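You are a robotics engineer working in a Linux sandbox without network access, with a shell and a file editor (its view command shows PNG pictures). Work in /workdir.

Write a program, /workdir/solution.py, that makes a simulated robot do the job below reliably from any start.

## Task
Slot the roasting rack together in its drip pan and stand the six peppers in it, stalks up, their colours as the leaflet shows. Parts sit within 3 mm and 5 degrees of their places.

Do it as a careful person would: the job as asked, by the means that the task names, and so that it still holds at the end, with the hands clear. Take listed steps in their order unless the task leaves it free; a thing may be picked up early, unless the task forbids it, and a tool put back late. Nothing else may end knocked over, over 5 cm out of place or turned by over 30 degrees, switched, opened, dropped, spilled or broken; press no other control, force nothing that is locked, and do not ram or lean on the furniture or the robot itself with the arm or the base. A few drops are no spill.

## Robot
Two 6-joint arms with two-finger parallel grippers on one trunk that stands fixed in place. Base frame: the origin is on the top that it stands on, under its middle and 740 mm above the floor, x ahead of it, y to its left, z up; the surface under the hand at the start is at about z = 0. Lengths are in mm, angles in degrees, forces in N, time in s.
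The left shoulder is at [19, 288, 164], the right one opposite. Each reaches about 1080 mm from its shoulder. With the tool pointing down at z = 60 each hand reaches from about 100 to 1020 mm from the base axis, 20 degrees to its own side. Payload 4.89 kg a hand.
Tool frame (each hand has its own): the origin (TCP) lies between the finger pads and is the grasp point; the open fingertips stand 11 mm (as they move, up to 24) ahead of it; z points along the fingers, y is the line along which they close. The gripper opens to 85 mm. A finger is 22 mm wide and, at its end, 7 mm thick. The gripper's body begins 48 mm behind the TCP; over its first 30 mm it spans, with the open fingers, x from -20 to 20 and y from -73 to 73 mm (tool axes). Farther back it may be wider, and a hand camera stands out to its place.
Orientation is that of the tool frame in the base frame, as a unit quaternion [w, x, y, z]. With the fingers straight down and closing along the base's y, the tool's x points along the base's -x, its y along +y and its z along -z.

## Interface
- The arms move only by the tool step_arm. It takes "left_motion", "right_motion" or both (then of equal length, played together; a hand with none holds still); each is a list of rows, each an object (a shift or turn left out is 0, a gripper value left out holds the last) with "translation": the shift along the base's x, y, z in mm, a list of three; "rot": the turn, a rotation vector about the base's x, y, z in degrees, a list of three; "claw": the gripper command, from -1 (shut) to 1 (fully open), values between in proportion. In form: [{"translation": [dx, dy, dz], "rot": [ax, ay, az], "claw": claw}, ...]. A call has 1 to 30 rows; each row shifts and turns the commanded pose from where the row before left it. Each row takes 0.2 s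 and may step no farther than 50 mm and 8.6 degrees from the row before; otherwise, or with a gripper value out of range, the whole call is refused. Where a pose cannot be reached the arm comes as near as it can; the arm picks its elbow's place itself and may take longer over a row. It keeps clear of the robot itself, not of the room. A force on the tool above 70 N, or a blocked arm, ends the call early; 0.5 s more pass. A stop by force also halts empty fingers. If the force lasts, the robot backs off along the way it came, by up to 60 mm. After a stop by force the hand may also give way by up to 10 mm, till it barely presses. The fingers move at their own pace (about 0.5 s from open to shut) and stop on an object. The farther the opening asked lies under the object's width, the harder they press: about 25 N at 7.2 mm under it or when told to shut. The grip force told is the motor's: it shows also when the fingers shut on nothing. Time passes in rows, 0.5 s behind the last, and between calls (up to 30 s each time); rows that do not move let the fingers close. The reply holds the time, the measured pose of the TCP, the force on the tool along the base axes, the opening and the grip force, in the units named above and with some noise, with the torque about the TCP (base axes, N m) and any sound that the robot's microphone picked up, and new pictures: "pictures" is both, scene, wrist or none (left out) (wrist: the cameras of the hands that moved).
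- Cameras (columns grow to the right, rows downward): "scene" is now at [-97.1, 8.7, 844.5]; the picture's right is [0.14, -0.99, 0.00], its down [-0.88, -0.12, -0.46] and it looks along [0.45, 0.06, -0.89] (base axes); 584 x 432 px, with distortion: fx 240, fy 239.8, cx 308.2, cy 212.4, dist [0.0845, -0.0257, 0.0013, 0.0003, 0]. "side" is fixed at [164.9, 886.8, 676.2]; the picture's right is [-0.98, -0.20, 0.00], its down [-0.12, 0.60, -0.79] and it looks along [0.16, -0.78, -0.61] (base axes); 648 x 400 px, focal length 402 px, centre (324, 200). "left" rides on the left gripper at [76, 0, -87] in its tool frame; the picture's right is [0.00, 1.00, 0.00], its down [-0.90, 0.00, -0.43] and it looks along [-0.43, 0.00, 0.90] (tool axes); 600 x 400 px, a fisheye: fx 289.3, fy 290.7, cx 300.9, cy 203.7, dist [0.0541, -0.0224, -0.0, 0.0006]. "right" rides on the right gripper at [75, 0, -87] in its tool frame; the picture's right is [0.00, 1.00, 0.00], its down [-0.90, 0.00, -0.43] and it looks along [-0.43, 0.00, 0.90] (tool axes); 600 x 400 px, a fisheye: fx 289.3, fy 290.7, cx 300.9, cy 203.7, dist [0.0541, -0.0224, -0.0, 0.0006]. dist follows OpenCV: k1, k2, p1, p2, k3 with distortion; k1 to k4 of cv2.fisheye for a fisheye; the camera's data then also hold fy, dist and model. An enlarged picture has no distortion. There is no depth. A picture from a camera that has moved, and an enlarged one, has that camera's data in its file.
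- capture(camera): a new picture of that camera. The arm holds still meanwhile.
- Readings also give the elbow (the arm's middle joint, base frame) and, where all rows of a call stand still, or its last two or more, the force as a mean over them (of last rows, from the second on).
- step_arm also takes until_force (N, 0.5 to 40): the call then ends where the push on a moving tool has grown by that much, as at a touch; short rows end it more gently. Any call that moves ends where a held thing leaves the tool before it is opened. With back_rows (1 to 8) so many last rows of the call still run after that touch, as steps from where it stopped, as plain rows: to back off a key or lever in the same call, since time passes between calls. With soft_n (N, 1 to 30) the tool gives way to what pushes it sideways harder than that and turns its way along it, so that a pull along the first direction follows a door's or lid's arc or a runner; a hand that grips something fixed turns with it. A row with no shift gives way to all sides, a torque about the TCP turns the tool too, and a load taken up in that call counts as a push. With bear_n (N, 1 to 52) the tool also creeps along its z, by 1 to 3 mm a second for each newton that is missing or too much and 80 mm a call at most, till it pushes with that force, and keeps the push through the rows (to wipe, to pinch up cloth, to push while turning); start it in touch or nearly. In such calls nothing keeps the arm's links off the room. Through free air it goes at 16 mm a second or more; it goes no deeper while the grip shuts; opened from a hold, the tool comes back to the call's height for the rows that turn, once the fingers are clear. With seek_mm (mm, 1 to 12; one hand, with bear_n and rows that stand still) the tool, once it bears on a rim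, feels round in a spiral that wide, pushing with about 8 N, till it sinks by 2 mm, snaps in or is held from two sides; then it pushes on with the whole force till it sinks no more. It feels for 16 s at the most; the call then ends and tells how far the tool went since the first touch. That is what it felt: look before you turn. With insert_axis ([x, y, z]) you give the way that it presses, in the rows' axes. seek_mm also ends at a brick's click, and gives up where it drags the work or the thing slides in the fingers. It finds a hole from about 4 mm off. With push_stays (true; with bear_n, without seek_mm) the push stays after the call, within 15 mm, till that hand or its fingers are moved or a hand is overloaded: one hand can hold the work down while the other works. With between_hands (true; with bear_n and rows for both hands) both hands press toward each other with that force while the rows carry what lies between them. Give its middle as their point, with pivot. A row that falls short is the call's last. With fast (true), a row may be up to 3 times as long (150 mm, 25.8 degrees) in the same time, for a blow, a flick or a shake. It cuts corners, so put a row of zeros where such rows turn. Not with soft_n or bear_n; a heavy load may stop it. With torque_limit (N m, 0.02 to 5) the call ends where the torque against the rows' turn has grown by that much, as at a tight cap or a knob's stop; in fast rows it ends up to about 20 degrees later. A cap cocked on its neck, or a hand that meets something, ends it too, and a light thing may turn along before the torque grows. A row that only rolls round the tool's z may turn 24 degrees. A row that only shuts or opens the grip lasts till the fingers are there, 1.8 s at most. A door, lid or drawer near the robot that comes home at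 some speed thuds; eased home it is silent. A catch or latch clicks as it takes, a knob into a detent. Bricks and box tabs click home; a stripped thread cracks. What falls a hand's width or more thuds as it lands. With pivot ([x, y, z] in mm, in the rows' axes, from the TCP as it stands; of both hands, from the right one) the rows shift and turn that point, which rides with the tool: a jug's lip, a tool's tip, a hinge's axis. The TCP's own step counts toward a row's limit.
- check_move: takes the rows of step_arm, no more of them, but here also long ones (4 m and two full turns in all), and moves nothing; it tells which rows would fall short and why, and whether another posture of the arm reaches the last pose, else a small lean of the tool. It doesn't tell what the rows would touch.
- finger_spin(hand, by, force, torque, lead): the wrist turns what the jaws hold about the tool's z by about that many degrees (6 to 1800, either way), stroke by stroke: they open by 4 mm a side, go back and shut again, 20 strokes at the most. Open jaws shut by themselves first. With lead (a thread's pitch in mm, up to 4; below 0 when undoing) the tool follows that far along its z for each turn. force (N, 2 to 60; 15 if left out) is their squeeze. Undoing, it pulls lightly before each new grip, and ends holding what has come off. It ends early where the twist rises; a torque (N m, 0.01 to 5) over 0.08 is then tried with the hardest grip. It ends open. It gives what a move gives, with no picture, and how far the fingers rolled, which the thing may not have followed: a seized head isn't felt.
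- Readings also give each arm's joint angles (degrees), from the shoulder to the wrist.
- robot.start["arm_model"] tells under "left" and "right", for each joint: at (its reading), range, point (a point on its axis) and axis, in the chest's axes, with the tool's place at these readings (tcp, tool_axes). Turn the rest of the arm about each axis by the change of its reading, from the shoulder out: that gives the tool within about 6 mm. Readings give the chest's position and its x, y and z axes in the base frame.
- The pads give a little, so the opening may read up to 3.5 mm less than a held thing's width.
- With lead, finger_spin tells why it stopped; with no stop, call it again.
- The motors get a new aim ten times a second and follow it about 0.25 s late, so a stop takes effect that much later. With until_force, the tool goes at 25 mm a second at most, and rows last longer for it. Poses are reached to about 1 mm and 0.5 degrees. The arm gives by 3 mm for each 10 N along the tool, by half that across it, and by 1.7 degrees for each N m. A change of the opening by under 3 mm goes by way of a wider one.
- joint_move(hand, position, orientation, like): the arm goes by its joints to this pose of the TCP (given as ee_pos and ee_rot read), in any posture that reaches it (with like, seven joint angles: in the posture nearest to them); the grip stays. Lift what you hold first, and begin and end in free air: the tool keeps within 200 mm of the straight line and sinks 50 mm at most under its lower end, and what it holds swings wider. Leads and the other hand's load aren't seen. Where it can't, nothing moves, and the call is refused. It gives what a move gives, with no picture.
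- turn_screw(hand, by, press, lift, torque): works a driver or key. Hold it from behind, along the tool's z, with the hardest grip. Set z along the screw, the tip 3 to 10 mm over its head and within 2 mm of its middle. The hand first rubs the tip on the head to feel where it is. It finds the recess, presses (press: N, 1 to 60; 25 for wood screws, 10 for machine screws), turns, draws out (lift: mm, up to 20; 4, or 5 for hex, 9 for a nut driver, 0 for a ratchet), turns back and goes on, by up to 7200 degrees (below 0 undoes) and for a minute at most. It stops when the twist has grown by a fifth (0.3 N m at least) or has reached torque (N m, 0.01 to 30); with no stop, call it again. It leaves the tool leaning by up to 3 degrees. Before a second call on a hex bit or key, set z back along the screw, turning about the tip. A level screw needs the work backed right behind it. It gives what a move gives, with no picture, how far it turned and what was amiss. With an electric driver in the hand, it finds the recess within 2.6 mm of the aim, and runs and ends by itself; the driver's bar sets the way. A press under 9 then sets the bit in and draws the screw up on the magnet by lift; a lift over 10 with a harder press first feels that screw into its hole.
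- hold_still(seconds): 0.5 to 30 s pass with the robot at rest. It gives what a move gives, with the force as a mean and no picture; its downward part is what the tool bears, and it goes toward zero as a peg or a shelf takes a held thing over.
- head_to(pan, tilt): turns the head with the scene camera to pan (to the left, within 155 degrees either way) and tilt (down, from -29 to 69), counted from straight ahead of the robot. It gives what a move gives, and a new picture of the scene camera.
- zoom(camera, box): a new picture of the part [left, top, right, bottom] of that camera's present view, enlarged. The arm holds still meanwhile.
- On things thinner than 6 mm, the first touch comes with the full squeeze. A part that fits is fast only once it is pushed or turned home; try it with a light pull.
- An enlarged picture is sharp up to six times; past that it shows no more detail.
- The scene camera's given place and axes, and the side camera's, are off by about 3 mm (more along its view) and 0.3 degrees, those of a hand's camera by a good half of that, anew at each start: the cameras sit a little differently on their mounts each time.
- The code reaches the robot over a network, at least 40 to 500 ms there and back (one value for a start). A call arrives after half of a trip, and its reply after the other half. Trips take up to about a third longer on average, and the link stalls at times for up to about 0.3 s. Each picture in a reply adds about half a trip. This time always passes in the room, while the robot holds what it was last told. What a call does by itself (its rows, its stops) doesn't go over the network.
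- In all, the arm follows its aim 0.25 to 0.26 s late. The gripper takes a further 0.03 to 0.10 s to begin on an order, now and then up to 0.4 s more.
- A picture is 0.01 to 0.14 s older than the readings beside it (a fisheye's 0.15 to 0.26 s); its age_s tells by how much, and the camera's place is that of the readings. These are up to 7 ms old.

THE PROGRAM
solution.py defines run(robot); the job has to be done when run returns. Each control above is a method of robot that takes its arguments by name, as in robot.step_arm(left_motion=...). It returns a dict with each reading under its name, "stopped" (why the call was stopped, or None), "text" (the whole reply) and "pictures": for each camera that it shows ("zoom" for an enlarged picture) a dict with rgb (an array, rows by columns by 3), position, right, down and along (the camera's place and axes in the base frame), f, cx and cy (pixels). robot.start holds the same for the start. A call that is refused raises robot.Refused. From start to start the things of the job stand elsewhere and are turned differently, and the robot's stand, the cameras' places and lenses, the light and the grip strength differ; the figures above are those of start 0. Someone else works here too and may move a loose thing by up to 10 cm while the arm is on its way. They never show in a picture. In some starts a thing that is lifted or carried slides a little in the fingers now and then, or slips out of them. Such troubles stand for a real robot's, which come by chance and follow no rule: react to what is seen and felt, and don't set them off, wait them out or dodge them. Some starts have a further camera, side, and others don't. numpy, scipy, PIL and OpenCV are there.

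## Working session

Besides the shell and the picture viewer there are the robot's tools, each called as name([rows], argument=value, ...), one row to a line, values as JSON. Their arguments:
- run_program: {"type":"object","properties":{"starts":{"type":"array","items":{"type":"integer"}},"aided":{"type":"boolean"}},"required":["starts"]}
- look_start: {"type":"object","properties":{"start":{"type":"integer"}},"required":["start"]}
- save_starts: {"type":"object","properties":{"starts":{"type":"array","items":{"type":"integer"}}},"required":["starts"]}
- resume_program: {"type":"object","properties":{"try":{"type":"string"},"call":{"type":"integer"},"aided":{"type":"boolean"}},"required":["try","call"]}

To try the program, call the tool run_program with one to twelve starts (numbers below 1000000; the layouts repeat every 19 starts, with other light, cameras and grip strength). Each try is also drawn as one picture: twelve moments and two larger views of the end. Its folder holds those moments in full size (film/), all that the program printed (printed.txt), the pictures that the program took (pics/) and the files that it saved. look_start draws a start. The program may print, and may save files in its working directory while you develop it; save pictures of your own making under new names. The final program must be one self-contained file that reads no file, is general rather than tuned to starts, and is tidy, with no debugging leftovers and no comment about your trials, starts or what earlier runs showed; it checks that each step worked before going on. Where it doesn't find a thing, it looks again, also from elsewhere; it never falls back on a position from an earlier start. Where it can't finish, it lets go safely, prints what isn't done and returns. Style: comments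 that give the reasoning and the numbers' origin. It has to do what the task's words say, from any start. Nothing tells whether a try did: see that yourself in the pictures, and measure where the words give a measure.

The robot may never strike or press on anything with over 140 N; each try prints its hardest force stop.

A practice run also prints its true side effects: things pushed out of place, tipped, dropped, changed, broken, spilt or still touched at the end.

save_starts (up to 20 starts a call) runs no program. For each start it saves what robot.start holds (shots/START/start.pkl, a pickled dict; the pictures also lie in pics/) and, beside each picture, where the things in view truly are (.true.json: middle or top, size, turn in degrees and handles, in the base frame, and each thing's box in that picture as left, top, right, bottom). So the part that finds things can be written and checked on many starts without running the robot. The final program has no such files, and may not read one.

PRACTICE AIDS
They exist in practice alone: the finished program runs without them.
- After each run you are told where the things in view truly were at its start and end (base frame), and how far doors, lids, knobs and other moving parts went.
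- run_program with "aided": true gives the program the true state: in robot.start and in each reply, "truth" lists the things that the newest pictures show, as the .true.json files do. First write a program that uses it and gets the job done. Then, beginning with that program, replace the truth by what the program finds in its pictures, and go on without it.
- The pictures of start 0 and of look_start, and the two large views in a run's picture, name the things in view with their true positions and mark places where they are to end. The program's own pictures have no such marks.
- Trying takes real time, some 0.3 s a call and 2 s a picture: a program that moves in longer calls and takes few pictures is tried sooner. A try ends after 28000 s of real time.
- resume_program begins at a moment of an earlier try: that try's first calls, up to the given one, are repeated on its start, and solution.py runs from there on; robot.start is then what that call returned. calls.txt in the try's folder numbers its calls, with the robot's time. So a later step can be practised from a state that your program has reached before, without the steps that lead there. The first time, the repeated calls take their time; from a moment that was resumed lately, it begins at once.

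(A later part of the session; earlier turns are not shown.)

```bash
cd /workdir && ls -la src dev 2>/dev/null; ls; cat src/10_geom.py src/20_kin.py
```

```text
dev:
total 140
drwxr-xr-x 2 agent agent  4096 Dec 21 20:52 .
drwxr-xr-x 8 agent agent  4096 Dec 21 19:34 ..
-rw-r--r-- 1 agent agent  8303 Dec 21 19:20 aid1.py
-rw-r--r-- 1 agent agent 12635 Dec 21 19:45 aid2.py
-rw-r--r-- 1 agent agent  1833 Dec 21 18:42 base0.py
-rw-r--r-- 1 agent agent  3141 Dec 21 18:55 fitself.py
-rw-r--r-- 1 agent agent  1363 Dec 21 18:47 kin0.py
-rw-r--r-- 1 agent agent  2428 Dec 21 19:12 look1.py
-rw-r--r-- 1 agent agent   605 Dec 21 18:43 mont.py
-rw-r--r-- 1 agent agent  3661 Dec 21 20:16 mounts.pkl
-rw-r--r-- 1 agent agent  1260 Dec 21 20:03 probe2.py
-rw-r--r-- 1 agent agent  1414 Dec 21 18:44 rect.py
-rw-r--r-- 1 agent agent   599 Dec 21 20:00 show.py
-rw-r--r-- 1 agent agent   655 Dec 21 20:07 t1.py
-rw-r--r-- 1 agent agent  1083 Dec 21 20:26 t10.py
-rw-r--r-- 1 agent agent  2690 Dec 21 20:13 t2.py
-rw-r--r-- 1 agent agent   921 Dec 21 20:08 t3.py
-rw-r--r-- 1 agent agent   917 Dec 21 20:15 t4.py
-rw-r--r-- 1 agent agent   988 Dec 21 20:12 t5.py
-rw-r--r-- 1 agent agent  1090 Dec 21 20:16 t6.py
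-rw-r--r-- 1 agent agent  1623 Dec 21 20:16 t7.py
-rw-r--r-- 1 agent agent   777 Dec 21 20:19 t8.py
-rw-r--r-- 1 agent agent  1901 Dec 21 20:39 t9.py
-rw-r--r-- 1 agent agent  1230 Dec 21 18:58 t_kin.py
-rw-r--r-- 1 agent agent  1186 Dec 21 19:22 t_pep.py
-rw-r--r-- 1 agent agent  2181 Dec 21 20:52 t_plan.py
-rw-r--r-- 1 agent agent  1575 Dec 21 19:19 t_rail.py
-rw-r--r-- 1 agent agent  1197 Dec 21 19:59 t_reach.py
-rw-r--r-- 1 agent agent   782 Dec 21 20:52 truth.py
-rw-r--r-- 1 agent agent  1448 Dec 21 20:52 vis.py

src:
total 92
drwxr-xr-x 2 agent agent  4096 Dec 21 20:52 .
drwxr-xr-x 8 agent agent  4096 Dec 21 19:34 ..
-rw-r--r-- 1 agent agent  4642 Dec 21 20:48 10_geom.py
-rw-r--r-- 1 agent agent 12801 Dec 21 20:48 20_kin.py
-rw-r--r-- 1 agent agent  7174 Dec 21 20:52 30_hand.py
-rw-r--r-- 1 agent agent  5306 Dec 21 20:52 40_parts.py
-rw-r--r-- 1 agent agent  6714 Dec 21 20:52 45_shapes.py
-rw-r--r-- 1 agent agent 14992 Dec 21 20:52 50_vision.py
-rw-r--r-- 1 agent agent  6504 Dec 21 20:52 55_search.py
-rw-r--r-- 1 agent agent 10081 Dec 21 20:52 60_plan.py
all.txt
dev
pics
runs
shots
solution.py
src
start0
import functools
import itertools
from typing import NamedTuple

import cv2
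import numpy as np
from scipy import linalg, ndimage
from scipy.spatial.transform import Rotation

# --------------------------------------------------------------------------------------------
# Poses. Lengths are in mm and angles in degrees; a pose is a 4 x 4 matrix.
# --------------------------------------------------------------------------------------------

UP = np.array([0.0, 0.0, 1.0])
DOWN = np.diag([-1.0, 1.0, -1.0, 1.0])  # fingers straight down, closing along y


def shift(x=0.0, y=0.0, z=0.0):
    pose = np.eye(4)
    pose[:3, 3] = x, y, z
    return pose


def turn(x=0.0, y=0.0, z=0.0):
    pose = np.eye(4)
    pose[:3, :3] = cv2.Rodrigues(np.radians([x, y, z]))[0]
    return pose


def inverse(pose):
    back = np.eye(4)
    back[:3, :3] = pose[:3, :3].T
    back[:3, 3] = -pose[:3, :3].T @ pose[:3, 3]
    return back


def apply(pose, points):
    return np.asarray(points, float) @ pose[:3, :3].T + pose[:3, 3]


def unit(vector):
    vector = np.asarray(vector, float)
    return vector / np.maximum(np.linalg.norm(vector, axis=-1, keepdims=True), 1e-9)


def frame(origin, z_axis, x_hint):
    """The pose with this z axis whose x axis comes nearest to the hint."""
    z_axis = unit(z_axis)
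    y_axis = unit(np.cross(z_axis, x_hint))
    pose = shift(*origin)
    pose[:3, :3] = np.stack([np.cross(y_axis, z_axis), y_axis, z_axis], 1)
    return pose


def difference(start, end):
    """The shift and the rotation vector, along the base's axes, from one pose to another."""
    rotation = Rotation.from_matrix(end[:3, :3] @ start[:3, :3].T)
    return end[:3, 3] - start[:3, 3], rotation.as_rotvec(degrees=True)


def apart(start, end):
    """The distance and the angle between two poses."""
    step, spin = difference(start, end)
    return float(np.linalg.norm(step)), float(np.linalg.norm(spin))


def moved(pose, step, spin=(0.0, 0.0, 0.0)):
    """The pose shifted along the base's axes and turned about its own origin."""
    new = turn(*spin) @ pose
    new[:3, 3] = pose[:3, 3] + step
    return new


def raised(pose, height):
    return shift(z=height) @ pose


def backed(pose, distance):
    """A tool pose drawn back along its own axis."""
    return pose @ shift(z=-distance)


def about(point, rotation):
    return shift(*point) @ rotation @ shift(*-np.asarray(point, float))


def line(start, end, step_mm, step_deg):
    """Evenly spaced poses after start, up to and including end."""
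    step, spin = difference(start, end)
    count = int(np.ceil(max(np.linalg.norm(step) / step_mm, np.linalg.norm(spin) / step_deg, 1e-6)))
    return [moved(start, step * k / count, spin * k / count) for k in range(1, count + 1)]


def heading(pose):
    return float(np.degrees(np.arctan2(pose[1, 0], pose[0, 0])))


def lean(pose):
    """How far the pose's z axis is from pointing straight up."""
    return float(np.degrees(np.arccos(np.clip(pose[2, 2], -1.0, 1.0))))


def box(pose, x, y, z):
    """A solid box, given by its spans in the frame of pose, as (centre pose, half sizes)."""
    spans = np.array([x, y, z], float)
    return pose @ shift(*spans.mean(1)), np.abs(spans[:, 1] - spans[:, 0]) / 2


def box_distance(points, boxes):
    """The signed distance from each point to the nearest of the boxes."""
    nearest = np.full(points.shape[:-1], 1e4)
    for pose, half in boxes:
        out = np.abs((points - pose[:3, 3]) @ pose[:3, :3]) - half
        inside = np.minimum(out.max(-1), 0.0)
        nearest = np.minimum(nearest, np.linalg.norm(np.maximum(out, 0.0), axis=-1) + inside)
    return nearest


def ground(points, boxes):
    """The height of whatever is uppermost at each point's place: a box's top, or the table."""
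    height = np.zeros(len(points))
    for pose, half in boxes:
        extent = np.abs(pose[:3, :3]) @ half
        level = np.column_stack([points[:, :2], np.full(len(points), pose[2, 3])])
        over = box_distance(level, [(pose, half)]) < 1.0
        height[over] = np.maximum(height[over], pose[2, 3] + extent[2])
    return height


def hidden(eye, points, boxes):
    """Which of the points one of the boxes hides from the eye."""
    blocked = np.zeros(len(points), bool)
    for pose, half in boxes:
        origin = (eye - pose[:3, 3]) @ pose[:3, :3]
        ray = (points - eye) @ pose[:3, :3]
        ray[np.abs(ray) < 1e-9] = 1e-9
        low, high = (-half - origin) / ray, (half - origin) / ray
        enter, leave = np.minimum(low, high).max(1), np.maximum(low, high).min(1)
        blocked |= (enter < leave) & (enter < 1.0) & (leave > 0.0)
    return blocked


# --------------------------------------------------------------------------------------------
# The arms: kinematics and clearance. The link lengths and joint ranges are those of
# robot.start["arm_model"]; the left arm is the right one mirrored in y.
# --------------------------------------------------------------------------------------------

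SHOULDER = np.array([60.0, -420.0, 164.0])
UPPER_ARM, FOREARM, WRIST_OFFSET, WRIST_LINK, TOOL_LENGTH = 425.0, 392.0, 134.0, 100.0, 242.0
MIRROR = {"right": np.array([1.0, 1.0, 1.0]), "left": np.array([1.0, -1.0, 1.0])}
# Some degrees inside the real ranges; joint 5 also stays off 0, where the wrist is singular.
JOINT_LOW = np.array([-165.0, -90.0, 14.0, -60.0, 14.0, -170.0])
JOINT_HIGH = np.array([165.0, 105.0, 160.0, 267.0, 164.0, 170.0])
# Folded up over its own base, where an idle arm is out of the other's way and of the head's view.
PARKED = np.array([-12.0, -22.0, 82.0, 60.0, 90.0, 0.0])

CAMERA_IN_TOOL = frame([76.0, 0.0, -87.0], [-0.43, 0.0, 0.903], [0.0, 1.0, 0.0])
FULL_OPENING = 85.0

LINKS = ("base", "shoulder", "upper", "elbow", "fore", "wrist1", "wrist2", "wrist3", "palm",
         "knuckles", "tips", "camera")
LINK_RADII = np.array([60.0, 60.0, 50.0, 55.0, 38.0, 40.0, 40.0, 40.0, 40.0, 22.0, 12.0, 20.0])
# The last four of these links, in the tool frame.
HAND_CAPSULES = np.array([[[0, 0, -142], [0, 0, -95]], [[0, -50, -65], [0, 50, -65]],
                          [[0, -42, 0], [0, 42, 0]], [[82, 0, -98], [30, 0, -130]]], float)
# The head's mast: its clamp at the origin, the bracket and the pole behind it.
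MAST = np.array([[[0.0, 0.0, 0.0], [0.0, 0.0, 70.0]], [[20.0, 0.0, 80.0], [-100.0, 0.0, 80.0]],
                 [[-100.0, 0.0, 80.0], [-100.0, 0.0, 850.0]]])
MAST_RADII = np.array([55.0, 40.0, 40.0])
SELF_PAIRS = np.array([(a, b) for a in range(3) for b in range(5, 12)]
                      + [(0, 4), (1, 4), (4, 9), (4, 10), (4, 11)])
# check_move lets these capsules come to about 40 mm of each other, and the controller stops there.
# It lets the two hands come as near as they like, so a smaller margin is kept between them.
SELF_MARGIN, OTHER_MARGIN, HANDS_MARGIN = 44.0, 36.0, 10.0


def skeleton(side, joints):
    """For rows of joint angles: the tool poses, and the ends of one capsule for each of LINKS."""
    q = np.radians(np.atleast_2d(joints)).T[:, :, None]
    out = np.concatenate([np.cos(q[0]), np.sin(q[0]), 0 * q[0]], 1)
    across = np.cross(UP, out)
    upper = out * np.sin(q[1]) + UP * np.cos(q[1])
    fore = out * np.sin(q[1] + q[2]) + UP * np.cos(q[1] + q[2])
    pitch = q[1] + q[2] - q[3]
    link = out * np.cos(pitch) - UP * np.sin(pitch)
    z = across * np.cos(q[4]) - np.cross(link, across) * np.sin(q[4])
    x = -link * np.cos(q[5]) - np.cross(z, link) * np.sin(q[5])
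    y = np.cross(z, x)
    base = SHOULDER + 0 * out
    shoulder = base + 138 * across
    elbow = base + 7 * across + UPPER_ARM * upper
    wrist1 = elbow + FOREARM * fore
    wrist2 = wrist1 + (WRIST_OFFSET - 7) * across
    wrist3 = wrist2 + WRIST_LINK * link
    tcp = wrist3 + TOOL_LENGTH * z
    capsules = np.array([
        (base - 164 * UP, base + 20 * UP), (shoulder - 100 * across, shoulder + 20 * across),
        (shoulder, shoulder + 400 * upper), (elbow + 20 * across, elbow + 140 * across),
        (elbow + 10 * fore, elbow + 390 * fore), (wrist1 - 20 * across, wrist1 + 120 * across),
        (wrist2 - 10 * link, wrist2 + 110 * link), (wrist3 - 20 * z, wrist3 + 100 * z)])
    sign = MIRROR[side]
    poses = np.tile(np.eye(4), (len(tcp), 1, 1))
    poses[:, :3] = np.stack([x, y * sign[1], z, tcp], 2) * sign[:, None]
    hand = np.einsum("nij,klj->nkli", poses[:, :3, :3], HAND_CAPSULES) + poses[:, None, None, :3, 3]
    return poses, np.concatenate([capsules.transpose(2, 0, 1, 3) * sign, hand], 1)


def solve_joints(side, pose):
    """The joint angles, elbow up and wrist unflipped, that give this tool pose, or None."""
    sign = MIRROR[side]
    x, z = pose[:3, 0] * sign, pose[:3, 2] * sign
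    wrist = pose[:3, 3] * sign - TOOL_LENGTH * z - SHOULDER
    radius = np.hypot(wrist[0], wrist[1])
    if radius < WRIST_OFFSET + 15:
        return None
    pan = np.arctan2(wrist[1], wrist[0]) - np.arcsin(WRIST_OFFSET / radius)
    out = np.array([np.cos(pan), np.sin(pan), 0.0])
    across = np.array([-out[1], out[0], 0.0])
    pitch = np.arctan2(-z @ out, -z[2])
    link = out * np.cos(pitch) - UP * np.sin(pitch)
    reach, height = (wrist - WRIST_LINK * link) @ out, wrist[2] - WRIST_LINK * link[2]
    cosine = (reach ** 2 + height ** 2 - UPPER_ARM ** 2 - FOREARM ** 2) / (2 * UPPER_ARM * FOREARM)
    if abs(cosine) > 1:
        return None
    bend = np.arccos(cosine)
    lift = np.arctan2(reach, height) - np.arctan2(FOREARM * np.sin(bend), UPPER_ARM + FOREARM * cosine)
    side_axis = np.array([z[1] * link[2] - z[2] * link[1], z[2] * link[0] - z[0] * link[2],
                          z[0] * link[1] - z[1] * link[0]])
    joints = np.degrees([pan, lift, bend, lift + bend - pitch, np.arccos(np.clip(z @ across, -1, 1)),
                         np.arctan2(-x @ side_axis, -x @ link)])
    joints[3] = (joints[3] + 76) % 360 - 76
    return joints if np.all(joints >= JOINT_LOW) and np.all(joints <= JOINT_HIGH) else None


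def segment_distance(first, second):
    """The distances between segments, each given by its two ends in the second last axis."""
    u, v = first[..., 1, :] - first[..., 0, :], second[..., 1, :] - second[..., 0, :]
    w = first[..., 0, :] - second[..., 0, :]
    uu, vv, uv = (u * u).sum(-1) + 1e-9, (v * v).sum(-1) + 1e-9, (u * v).sum(-1)
    uw, vw = (u * w).sum(-1), (v * w).sum(-1)
    s = np.clip((uv * vw - vv * uw) / (uu * vv - uv * uv + 1e-6), 0, 1)
    t = np.clip((uv * s + vw) / vv, 0, 1)
    s = np.clip((uv * t - uw) / uu, 0, 1)
    return np.linalg.norm(w + s[..., None] * u - t[..., None] * v, axis=-1)


def finger_pivot(opening):
    """Where a finger hinges on its 57.5 mm link, along the tool's z; its tip is 44.5 mm farther.

    This gives the stated 11 mm ahead of the TCP when open and 24 mm when shut."""
    return -77.5 + np.sqrt(57.5 ** 2 - (opening / 2 - 5.7) ** 2)


def fingertip(opening):
    return finger_pivot(opening) + 44.5


@functools.cache
def gripper_balls(opening):
    """The gripper at this opening as balls (x, y, z, radius) in the tool frame."""
    gap, pivot = opening / 2, finger_pivot(opening)
    share = 1 - opening / FULL_OPENING
    balls = [(x, gap + 3.7, z, 3.7) for x in (-7.5, 0, 7.5)
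             for z in np.linspace(pivot + 8, pivot + 41.5, 7)]
    # The outer linkage runs from the finger's heel over the knuckle to the palm.
    corners = np.array([[gap + 8, pivot + 4], [gap + 25, pivot - 6],
                        [63 - 8 * share, -87 + 23 * share], [31, -84]])
    for a, b in zip(corners, corners[1:]):
        balls += [(x, y, z, 8.0) for x in (-7, 7) for y, z in np.linspace(a, b, 4)]
    balls += [(x, y, z, 6.0) for x in (-14, 0, 14)
              for y, z in np.linspace([gap + 7.5, pivot], [13, -77], 6)]
    balls += [(x, -y, z, r) for x, y, z, r in balls]
    balls += [(x, y, -80, 17.0) for x in (-12, 12) for y in (-24, 0, 24)]
    balls += [(0, 0, -105, 42.0), (0, 0, -135, 40.0), (-42, 0, -113, 26.0), (83, 0, -100, 22.0),
              (55, 0, -120, 12.0)]
    return np.array(balls, float)


def carried(pose, balls):
    return np.column_stack([apply(pose, balls[:, :3]), balls[:, 3]])


def arm_balls(side, joints, pose, opening):
    """A whole arm as balls in the base frame, for what it hides from the cameras."""
    capsules = skeleton(side, joints)[1][0]
    balls = [(*point, radius) for (a, b), radius in zip(capsules[:8], LINK_RADII + 5)
             for point in np.linspace(a, b, 2 + int(np.linalg.norm(b - a) / 35))]
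    return np.vstack([balls, carried(pose, gripper_balls(round(opening)))])


def body_clearance(capsules, other):
    """How far an arm keeps from itself, the mast and the other arm's capsules, less the margins."""
    own = (segment_distance(capsules[:, SELF_PAIRS[:, 0]], capsules[:, SELF_PAIRS[:, 1]])
           - LINK_RADII[SELF_PAIRS].sum(1) - SELF_MARGIN)
    own[:, -1] += 10  # the camera may come nearer to its own forearm
    fixed, radii = np.concatenate([MAST, other]), np.concatenate([MAST_RADII, LINK_RADII])
    rest = segment_distance(capsules[:, 1:, None], fixed) - radii - LINK_RADII[1:, None] - OTHER_MARGIN
    rest[:, -4:, -4:] += OTHER_MARGIN - HANDS_MARGIN
    return np.minimum(own.min(1), rest.min((1, 2)))


def hands_clearance(first, second):
    """How far two hands at these tool poses keep from each other, less the margin."""
    gaps = segment_distance(apply(first, HAND_CAPSULES)[:, None], apply(second, HAND_CAPSULES))
    return (gaps - LINK_RADII[-4:] - LINK_RADII[-4:, None]).min() - HANDS_MARGIN


def load_clearance(poses, capsules, other, load):
    """How far a carried thing keeps from the mast, the other arm and its own, less 20 mm."""
    points = np.einsum("nij,mj->nmi", poses[:, :3, :3], load[::3, :3]) + poses[:, None, :3, 3]
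    fixed = np.concatenate([MAST, other])
    bodies = np.concatenate([np.broadcast_to(fixed, (len(poses), *fixed.shape)), capsules[:, :5]], 1)
    gaps = segment_distance(np.stack([points, points], 2)[:, :, None], bodies[:, None])
    return (gaps - np.concatenate([MAST_RADII, LINK_RADII, LINK_RADII[:5]])).min((1, 2)) - 20


def room_clearance(poses, capsules, balls, boxes):
    """How far the hand's balls keep from the table and the boxes.

    The arm's links count as 20 mm thicker, and keep over the cloths that lie about (60 mm high)."""
    points = np.einsum("nij,mj->nmi", poses[:, :3, :3], balls[:, :3]) + poses[:, None, :3, 3]
    low, high = points.min((0, 1)) - 90, points.max((0, 1)) + 90
    near = [(pose, half) for pose, half in boxes
            if np.all(np.abs(pose[:3, 3] - (low + high) / 2)
                      < (high - low) / 2 + np.abs(pose[:3, :3]) @ half)]
    hand = np.minimum(box_distance(points, near), points[..., 2]) - balls[:, 3]
    along = np.linspace(0, 1, 6)[:, None]
    links = capsules[:, 3:8, :1] * (1 - along) + capsules[:, 3:8, 1:] * along
    tall = [(pose, half) for pose, half in boxes if pose[2, 3] + np.abs(pose[2, :3]) @ half > 55]
    arm = np.minimum(box_distance(links, tall), links[..., 2] - 55) - LINK_RADII[3:8, None] - 20
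    return np.minimum(hand.min(1), arm.min((1, 2)))


def joint_steps(start, end, step):
    """Evenly spaced joint angles after start; the big joints swing the hand most, so count more."""
    count = int(np.ceil(np.abs((end - start) * [2, 2, 1.6, 1, 1, 0.7]).max() / step + 1e-6))
    return np.linspace(start, end, count + 1)[1:]


def find_path(start, goal, clearance):
    """Corner points of a clear way through joint space (two random trees that meet), or None.

    Start and goal may be nearer to things than the way between them has to keep."""
    ends = np.array([start, goal])
    slack = np.minimum(clearance(ends) - 2.0, 0.0)

    def free(a, b):
        steps = joint_steps(a, b, 2.5)
        away = np.abs(steps[:, None] - ends).max(2)
        allowed = (slack * np.clip(1.5 - away / 12.0, 0, 1)).min(1)
        return all(np.all(clearance(steps[k::4]) >= allowed[k::4]) for k in range(min(4, len(steps))))

    if free(start, goal):
        return [start, goal]
    random = np.random.default_rng(0)
    low = np.maximum(ends.min(0) - [30, 45, 55, 55, 40, 30], JOINT_LOW)
    high = np.minimum(ends.max(0) + [30, 15, 20, 40, 40, 30], JOINT_HIGH)
    trees = [[[start]], [[goal]]]
    for attempt in range(500):
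        grown, other = trees[attempt % 2], trees[1 - attempt % 2]
        aim = random.uniform(low, high)
        branch = min(grown, key=lambda b: np.linalg.norm(b[-1] - aim))
        aim = branch[-1] + (aim - branch[-1]) * min(1.0, random.uniform(15, 70) / np.linalg.norm(aim - branch[-1]))
        if clearance(aim[None])[0] < 0 or not free(branch[-1], aim):
            continue
        grown.append(branch + [aim])
        meet = min(other, key=lambda b: np.linalg.norm(b[-1] - aim))
        if free(aim, meet[-1]):
            path = (grown[-1] + meet[::-1])[::1 - 2 * (attempt % 2)]
            return shorten(path, free, random)
    return None


def shorten(path, free, random):
    """Cuts the corners of a path wherever the straight way is clear."""
    for _ in range(25):
        if len(path) < 3:
            break
        i, j = sorted(random.choice(len(path) - 1, 2, replace=False))
        a, b = (path[k] + (path[k + 1] - path[k]) * random.uniform() for k in (i, j))
        if free(a, b):
            path = path[:i + 1] + [a, b] + path[j + 1:]
    kept = [path[0]]
    for k in range(1, len(path) - 1):
        if not free(kept[-1], path[k + 1]):
            kept.append(path[k])
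    return kept + [path[-1]]
```

```bash
cd /workdir && cat src/30_hand.py src/40_parts.py src/45_shapes.py
```

```text
# --------------------------------------------------------------------------------------------
# Moving one hand
# --------------------------------------------------------------------------------------------

class Setback(Exception):
    """A step did not work out; the caller looks again and tries anew."""


NO_LOAD = np.zeros((0, 4))


class Hand:
    def __init__(self, robot, side):
        self.robot, self.side = robot, side
        self.other = None
        self.part, self.grip = None, None  # what it holds, and the tool's pose in that thing's frame
        self.mount = None  # from the camera's stated pose to its true one, once that is measured
        self.note(robot.start)
        self.aim = self.pose  # the commanded pose, from which the rows of the next call count

    def note(self, reply):
        w, x, y, z = reply[self.side + "_ee_rot"]
        self.pose = shift(*reply[self.side + "_ee_pos"])
        self.pose[:3, :3] = Rotation.from_quat([x, y, z, w]).as_matrix()
        self.joints = np.delete(np.array(reply[self.side + "_joint angles"], float), 2)
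        self.opening = float(np.clip(reply[self.side + "_width"], 0, FULL_OPENING))
        if self.part:
            self.part.pose = self.pose @ inverse(self.grip)

    @property
    def load(self):
        return carried(inverse(self.grip), self.part.balls) if self.part else NO_LOAD

    def feels_part(self):
        """Whether something keeps the fingers from closing as far as they were told to."""
        return self.opening > SQUEEZE[self.part.kind] + 1.5

    def play(self, poses, opening=None, **options):
        """Moves through the poses, one to a row. Returns whether a touch ended it early."""
        for first in range(0, len(poses), 30):
            some = poses[first:first + 30]
            steps = [difference(a, b) for a, b in zip([self.aim] + some, some)]
            rows = [{"translation": step.tolist(), "rot": spin.tolist()} for step, spin in steps]
            if opening is not None:
                rows[0]["claw"] = float(np.clip(2 * opening / FULL_OPENING - 1, -1, 1))
            try:
                reply = self.robot.step_arm(**{self.side + "_motion": rows}, **options)
            except self.robot.Refused as refusal:
                raise Setback(f"a move of the {self.side} hand was refused: {refusal}") from refusal
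            self.note(reply)
            self.other.note(reply)
            distance, angle = apart(self.pose, some[-1])
            stopped = reply["stopped"] or ("it fell short" if distance > 8 or angle > 4 else None)
            self.aim = self.pose if stopped else some[-1]
            for hand in (self, self.other):
                if hand.part and not hand.feels_part():
                    raise Setback(f"the {hand.part.name} has slipped out of the {hand.side} hand")
            if stopped and "until_force" in options and reply["stopped"]:
                return True
            if stopped:
                raise Setback(f"the {self.side} hand was stopped: {stopped}")
        return False

    def rest(self):
        """A picture is up to 0.26 s old and the arm lags as much, so it has to stand first."""
        self.play([self.aim] * 2)

    def set_opening(self, opening):
        self.play([self.aim] * 4, opening)

    def go(self, goal, step=15.0):
        """A straight move through free air."""
        self.play(line(self.aim, goal, step, step / 5) + [goal])

    def go_exactly(self, goal, step=15.0):
        """A straight move, followed by corrections of what the readings show to be left."""
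        self.go(goal, step)
        for _ in range(5):
            step, spin = difference(self.pose, goal)
            if np.linalg.norm(step * [1, 1, 0.5]) < 0.55 and np.linalg.norm(spin) < 0.35:
                break
            self.go(moved(self.aim, 0.7 * step, 0.7 * spin))

    def feel(self, goal, force, step):
        """A straight move that ends at a touch; returns whether it did.

        The stop comes 0.3 s late and the arm gives 0.3 mm a newton, so that each mm of a row's
        step adds some 5 N. Below 4 N the readings' noise passes for a touch."""
        return self.play(line(self.aim, goal, step, step), until_force=force)

    def clearance(self, joints, boxes, margin, opening, load=NO_LOAD, other=None):
        """The room that is left, beyond the margins, at each row of joint angles."""
        poses, capsules = skeleton(self.side, joints)
        others = skeleton(self.other.side, self.other.joints if other is None else other)[1][0]
        balls = np.vstack([gripper_balls(round(opening)), load])
        room = np.minimum(body_clearance(capsules, others),
                          room_clearance(poses, capsules, balls, boxes) - margin)
        return np.minimum(room, load_clearance(poses, capsules, others, load)) if len(load) else room

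    def reaches(self, poses, boxes, opening, load=NO_LOAD, other=PARKED):
        """The least clearance along straight moves through the poses; below 0 it can't be done."""
        joints = []
        for pose in itertools.chain(poses[:1], *(line(a, b, 12.0, 6.0) for a, b in zip(poses, poses[1:]))):
            joints.append(solve_joints(self.side, pose))
            if joints[-1] is None or np.abs(joints[-1] - joints[max(len(joints) - 2, 0)]).max() > 30:
                return -np.inf
        return float(self.clearance(np.array(joints), boxes, 0.0, opening, load, other).min())

    def travel(self, joints, boxes, opening=None):
        """Goes to these joint angles on a way that keeps 15 mm off everything."""
        load, opening = self.load, self.opening if opening is None and not self.part else opening
        # Near things the fingers stay as they are; they change where there is room for it.
        widest = max(self.opening, opening or 0.0)
        roomy = self.clearance(self.joints[None], boxes, 5.0, widest)[0] > 0
        on_way = self.opening if self.part or (opening > self.opening and not roomy) else opening
        path = joints is not None and find_path(
            self.joints, joints, lambda q: self.clearance(q, boxes, 15.0, on_way, load))
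        if not path:
            raise Setback(f"there is no clear way for the {self.side} arm")
        fine = np.vstack([joint_steps(a, b, 0.5) for a, b in zip(path, path[1:])])
        # Rows of at most 45 mm and 8 degrees; with a load, slower and with a gentle start and end.
        pace = 0.6 if self.part else 1.0
        poses, last, goal = [], self.aim, skeleton(self.side, joints)[0][0]
        for pose in skeleton(self.side, fine)[0]:
            step = pose[:3, 3] - last[:3, 3]
            angle = np.degrees(np.arccos(np.clip((np.sum(pose[:3, :3] * last[:3, :3]) - 1) / 2, -1, 1)))
            ease = min(1.0, 0.4 + 0.3 * len(poses), 0.4 + np.linalg.norm(goal[:3, 3] - pose[:3, 3]) / 80)
            if max(np.linalg.norm(step) / 38, angle / 7) >= pace * ease:
                poses += line(last, pose, 48.0, 8.4)
                last = pose
        self.play(poses + line(last, goal, 48.0, 8.4) + [goal] * 3, None if self.part else on_way)
        if not self.part and abs(self.opening - opening) > 2:
            self.set_opening(opening)


# --------------------------------------------------------------------------------------------
# The parts, as measured in enlarged hand-camera pictures. Each has its origin in the middle of
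# its underside, x along its length and z up; a pepper has it at its tip, with z to the stalk.
# --------------------------------------------------------------------------------------------

SHEET = 4.0  # thickness of the ends and rails
PAN_FLOOR, SOCKET_TOP, SOCKET_X = 5.0, 25.0, 95.0
END_SHOULDER, END_HEIGHT, NOTCH_Y = 60.0, 82.0, 54.0
RAIL_HEIGHT = 32.0
RACK_TOP = PAN_FLOOR + END_SHOULDER  # ends and rails are flush here and carry the plate
PLATE_THICKNESS, FIN_TOP = 3.0, 28.0
HOLES = [(x, y) for y in (32.0, -32.0) for x in (-56.0, 0.0, 56.0)]
HOLE_RADIUS = 14.9
BOARD_TOP = 10.0
COLOURS = ("red", "yellow", "green")
# A pepper's radius along its axis, from the tip to the calyx.
PEPPER_Z = np.array([0.0, 2.0, 5.0, 10.0, 18.0, 26.0, 38.0, 48.0, 58.0, 64.0, 70.0, 74.0, 76.0])
PEPPER_RADIUS = np.array([0.5, 3.5, 5.7, 7.9, 10.0, 11.6, 13.0, 14.2, 15.5, 16.0, 15.3, 13.0, 9.0])
PEPPER_SEAT = 48.5  # where it is as wide as a hole

SOLIDS = {
    "pan": [((-125, 125), (-85, 85), (0, PAN_FLOOR))]
    + [((-125, 125), (s * 80, s * 85), (0, 12.5)) for s in (-1, 1)]
    + [((s * 120, s * 125), (-85, 85), (0, 12.5)) for s in (-1, 1)]
    + [((s * 87.5, s * 102.5), (t * 32, t * 73.5), (0, SOCKET_TOP)) for s in (-1, 1) for t in (-1, 1)],
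    "end": [((-68, 68), (-2, 2), (0, END_SHOULDER)), ((-16, 16), (-2, 2), (END_SHOULDER, END_HEIGHT))],
    "rail": [((-110, 110), (-2, 2), (0, RAIL_HEIGHT))],
    "plate": [((-108, 108), (-64, 64), (0, PLATE_THICKNESS)), ((-24, 24), (-3, 3), (0, FIN_TOP))],
    "pepper": [((-9, 9), (-9, 9), (0, 20)), ((-13, 13), (-13, 13), (20, 48)),
               ((-15, 15), (-15, 15), (48, 76)), ((-4, 4), (-4, 4), (76, 94))],
    "pepper board": [((-135, 135), (-125, 125), (0, BOARD_TOP))]
    + [((-39, 135), (s * 120, s * 125), (0, 17.5)) for s in (-1, 1)]
    + [((x, x + 5), (-125, 125), (0, 17.5)) for x in (-39, 130)]
    + [((x - 9, x + 9), (-50, 50), (0, 24)) for x in (-115, -68)],
    "rack board": [((-125, 125), (-125, 125), (0, BOARD_TOP))]
    + [((-60, 60), (y - 9, y + 9), (0, 22)) for y in (-100, -52)],
    # The leaning sheet with its stand as a flight of steps, and the wall behind it.
    "leaflet": [((-212, 212), (z / 2, 195), (z, z + 45)) for z in range(0, 270, 45)]
    + [((-1500, 1500), (195, 400), (0, 1500))],
}
MIDDLES = {"pan": 5.0, "end": 41.0, "rail": 16.0, "plate": 3.0, "pepper": 47.5}
SHEET_OF_LEAFLET = turn(x=63)  # A3, with x to its right and y to its top


# The opening asked for when gripping. Steel takes the full 25 N; a pepper, 31.5 mm wide, gets 19.
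SQUEEZE = {"end": 0.0, "rail": 0.0, "plate": 0.0, "pepper": 26.0}
# How far above its seat a part can first touch the rack on its way down.
ENTRY = {"end": SOCKET_TOP - PAN_FLOOR, "rail": RAIL_HEIGHT, "plate": END_HEIGHT - END_SHOULDER,
         "pepper": PEPPER_SEAT}
HOVER = 18.0  # more than that, while it is not yet known how far it has slid in the fingers


class Part:
    def __init__(self, kind, colour=None):
        self.kind, self.colour = kind, colour
        self.name = f"{colour} {kind}" if colour else kind
        self.tint = TINTS[colour or kind]
        self.pose = None  # while it is not known where it is
        self.last_seen = None
        self.seat = None  # its pose in the pan's frame, once it sits there
        self.riders = []  # the parts that sit in it

    def move_to(self, pose):
        self.pose = pose
        for rider in self.riders:
            rider.pose = pose @ rider.seat

    def boxes(self, pose=None):
        return [box(self.pose if pose is None else pose, *spans) for spans in SOLIDS[self.kind]]

    def middle(self, pose=None):
        return apply(self.pose if pose is None else pose, [0, 0, MIDDLES.get(self.kind, 0.0)])

    def alike(self, pose):
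        """The poses that look the same as this one. A lying pepper's first has its x axis up."""
        if self.kind != "pepper":
            return [pose, pose @ turn(z=180)]
        level = frame(pose[:3, 3], pose[:3, 2], UP if lean(pose) > 30 else [1, 0, 0])
        return [level @ turn(z=roll) for roll in range(0, 360, 20)]

    def error(self, pose, wanted):
        """How far its middle is from where it is wanted, and by what angle it is turned."""
        distance = np.linalg.norm(self.middle(pose) - self.middle(wanted))
        if self.kind == "pepper":
            return distance, lean(inverse(wanted) @ pose)
        return distance, min(apart(pose, same)[1] for same in self.alike(wanted))

    def balls(self):
        """The part as balls (x, y, z, radius) in its own frame, for when it is carried."""
        if self.kind == "pepper":
            heights = np.array([6.0, 14.0, 24.0, 36.0, 48.0, 62.0])
            radii = np.interp(heights, PEPPER_Z, PEPPER_RADIUS)
            return np.array([(0, 0, z, r) for z, r in zip(heights, radii)] + [(0, 0, 88, 6)])
        spans = SOLIDS[self.kind][0]
        axes = [np.linspace(low + 1.5, high - 1.5, int(np.ceil((high - low) / 16)) + (high - low > 5))
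                for low, high in spans]
        return np.array([(*point, 1.5) for point in itertools.product(*axes)])


def mirrored(half):
    """An outline from its right half, which runs upward; the whole runs anticlockwise."""
    return half + [(-x, y) for x, y in half[::-1]]


def rounded(half_x, half_y, radius, steps=3):
    """The outline of a rectangle with round corners, anticlockwise."""
    return [(sx * (half_x - radius) + radius * np.cos(a), sy * (half_y - radius) + radius * np.sin(a))
            for k, (sx, sy) in enumerate([(1, 1), (-1, 1), (-1, -1), (1, -1)])
            for a in np.linspace(k, k + 1, steps + 1) * np.pi / 2]


def along_outline(outline, spacing):
    """Points along an outline with their directions. Short sides count for more, being rare."""
    corners = np.array([(x, y, 0.0) for x, y in outline])
    for a, b in zip(corners, np.roll(corners, -1, 0)):
        length = np.linalg.norm(b - a)
        count = int(round(length / (spacing if length > 40 else spacing / 2)))
        for share in (np.arange(count) + 0.5) / max(count, 1):
            yield a + share * (b - a), (b - a) / length


def prism(outline, low, high, pose=np.eye(4)):
    """Samples of the edges of an extruded outline: point, direction and the two faces' normals."""
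    rows = []
    for point, direction in along_outline(outline, 6.0):
        out = np.cross(direction, UP)
        rows += [(point + high * UP, direction, out, UP), (point + low * UP, direction, out, -UP)]
    corners = np.array([(x, y, 0.0) for x, y in outline])
    sides = unit(np.roll(corners, -1, 0) - corners)
    for corner, before, after in zip(corners, np.roll(sides, 1, 0), sides):
        if np.cross(before, after)[2] > 0.55:
            for z in np.linspace(low, high, max(2, int((high - low) / 4)) + 2)[1:-1]:
                rows.append((corner + z * UP, UP, np.cross(before, UP), np.cross(after, UP)))
    rows = np.array(rows) @ pose[:3, :3].T
    rows[:, 0] += pose[:3, 3]
    return rows


def plate_edges():
    circle = [(np.cos(a), -np.sin(a)) for a in np.radians(np.arange(0, 360, 22.5))]
    outlines = [rounded(108, 64, 4.0, 1)]
    outlines += [np.array(circle) * HOLE_RADIUS / 0.981 + hole for hole in HOLES]
    outlines += [[(x - 3, -16.75), (x - 3, 16.75), (x + 3, 16.75), (x + 3, -16.75)] for x in (-95, 95)]
    fin = prism([(24, -3), (24, 3), (-24, 3), (-24, -3)], PLATE_THICKNESS, FIN_TOP)
    return np.concatenate([prism(outline, 0, PLATE_THICKNESS) for outline in outlines]
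                          + [fin[fin[:, 0, 2] > PLATE_THICKNESS + 1]])


def board_edges(kind):
    """The upper edges of a board and of the walls and holders on it."""
    rows = np.concatenate([prism([(x1, y0), (x1, y1), (x0, y1), (x0, y0)], 0, top)
                           for (x0, x1), (y0, y1), (_, top) in
                           (map(sorted, spans) for spans in SOLIDS[kind])])
    covered = box_distance(rows[:, 0] + UP - rows[:, 2], [box(np.eye(4), *s) for s in SOLIDS[kind]]) < 0
    return rows[(rows[:, 3, 2] > 0.9) & ~covered][::2]


def leaflet_edges():
    rows = [(point, direction, unit(np.cross(direction, UP) - 20 * UP), UP)
            for point, direction in along_outline([(210, 0), (210, 297), (-210, 297), (-210, 0)], 10.0)]
    return np.array(rows) @ SHEET_OF_LEAFLET[:3, :3].T


def pepper_skin():
    """Samples of a pepper's surface: point and normal."""
    heights = np.concatenate([np.arange(0.7, 6, 1.0), np.arange(7, 66, 2.5), np.arange(66, 74, 1.5)])
    radius, above, below = (np.interp(heights + dz, PEPPER_Z, PEPPER_RADIUS) for dz in (0, 0.7, -0.7))
    return np.array([((r * c, r * s, z), unit([c, s, -slope]))
                     for z, r, slope in zip(heights, radius, (above - below) / 1.4)
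                     for c, s in zip(np.cos(RING), np.sin(RING))])


def rim_skin():
    """Samples of the upper, outer quarter of the pan's rolled rim: point and normal."""
    rows = []
    for point, direction in along_outline(rounded(123.1, 83.1, 10.2), 6.0):
        for angle in np.radians(np.arange(-5, 90, 5)):
            normal = np.cross(direction, UP) * np.cos(angle) + UP * np.sin(angle)
            rows.append((point + 11.3 * UP + 2.0 * normal, normal))
    return np.array(rows)


RING = np.radians(np.arange(0, 360, 5))
STANDING = turn(x=90)
EDGES = {
    "end": prism(mirrored([(67, 0), (68, 3), (68, 60), (58.5, 60), (56.5, 58), (56.5, 44), (51.5, 44),
                           (51.5, 58), (49.5, 60), (16, 60), (16, 74), (11, 82)]), -2, 2, STANDING),
    "rail": prism(mirrored([(90.6, 0), (92.6, 3), (92.6, 16), (97.4, 16), (97.4, 3), (99.4, 0),
                            (110, 0), (110, 32)]), -2, 2, STANDING),
    "plate": plate_edges(),
    "pepper board": board_edges("pepper board"),
    "rack board": board_edges("rack board"),
    "leaflet": leaflet_edges(),
}
SKINS = {"pepper": pepper_skin(), "pan": rim_skin()}
# Mixes of red, green and blue in which each thing is brighter than the wood and all else round it.
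# Steel mirrors the wood in its upright faces, so its mix holds only for faces that look up.
STEEL = ("end", "rail", "plate")
TINTS = {"pan": (-0.8, 0.0, 0.9), "red": (0.45, -0.9, 0.0), "green": (-0.7, 0.85, -0.2),
         "yellow": (0.0, 0.45, -0.9), "pepper board": (0.2, 0.6, 0.0), "rack board": (0.2, 0.6, 0.0),
         "leaflet": (-0.2, 0.0, 0.8)} | dict.fromkeys(STEEL, (-0.4, 0.0, 1.0))


def contour(kind, pose, eye):
    """The places where a thing shows an edge to the eye, in the base frame.

    Returns the points, the edge's direction, the way out of the thing, and whether the thing's
    tint is to be seen on the inside."""
    local_eye, up = apply(inverse(pose), eye), pose[2, :3]
    if kind in SKINS:
        points, out = SKINS[kind].transpose(1, 0, 2)
        sight = unit(local_eye - points)
        keep = np.abs((out * sight).sum(1)) < np.sin(RING[1] / 2)
        points, out = points[keep], out[keep]
        direction, tinted = unit(np.cross(out, sight[keep])), np.ones(len(points), bool)
    else:
        points, direction = EDGES[kind][:, 0], EDGES[kind][:, 1]
        normals = EDGES[kind][:, 2:]
        facing = (normals * unit(local_eye - points)[:, None]).sum(2) > 0.06
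        # Of the faces in view the more upward one counts as the inside.
        rank = np.where(facing, normals @ up, -2.0)
        inner = rank.argmax(1)
        inside, other = normals[np.arange(len(points)), inner], normals[np.arange(len(points)), 1 - inner]
        out = unit(other - inside * (other * inside).sum(1, keepdims=True))
        tinted = (rank.min(1) < 0.6) & ((rank.max(1) > 0.6) | (kind not in STEEL))
        keep = facing.any(1)
        points, direction, out, tinted = points[keep], direction[keep], out[keep], tinted[keep]
    return apply(pose, points), direction @ pose[:3, :3].T, out @ pose[:3, :3].T, tinted
```

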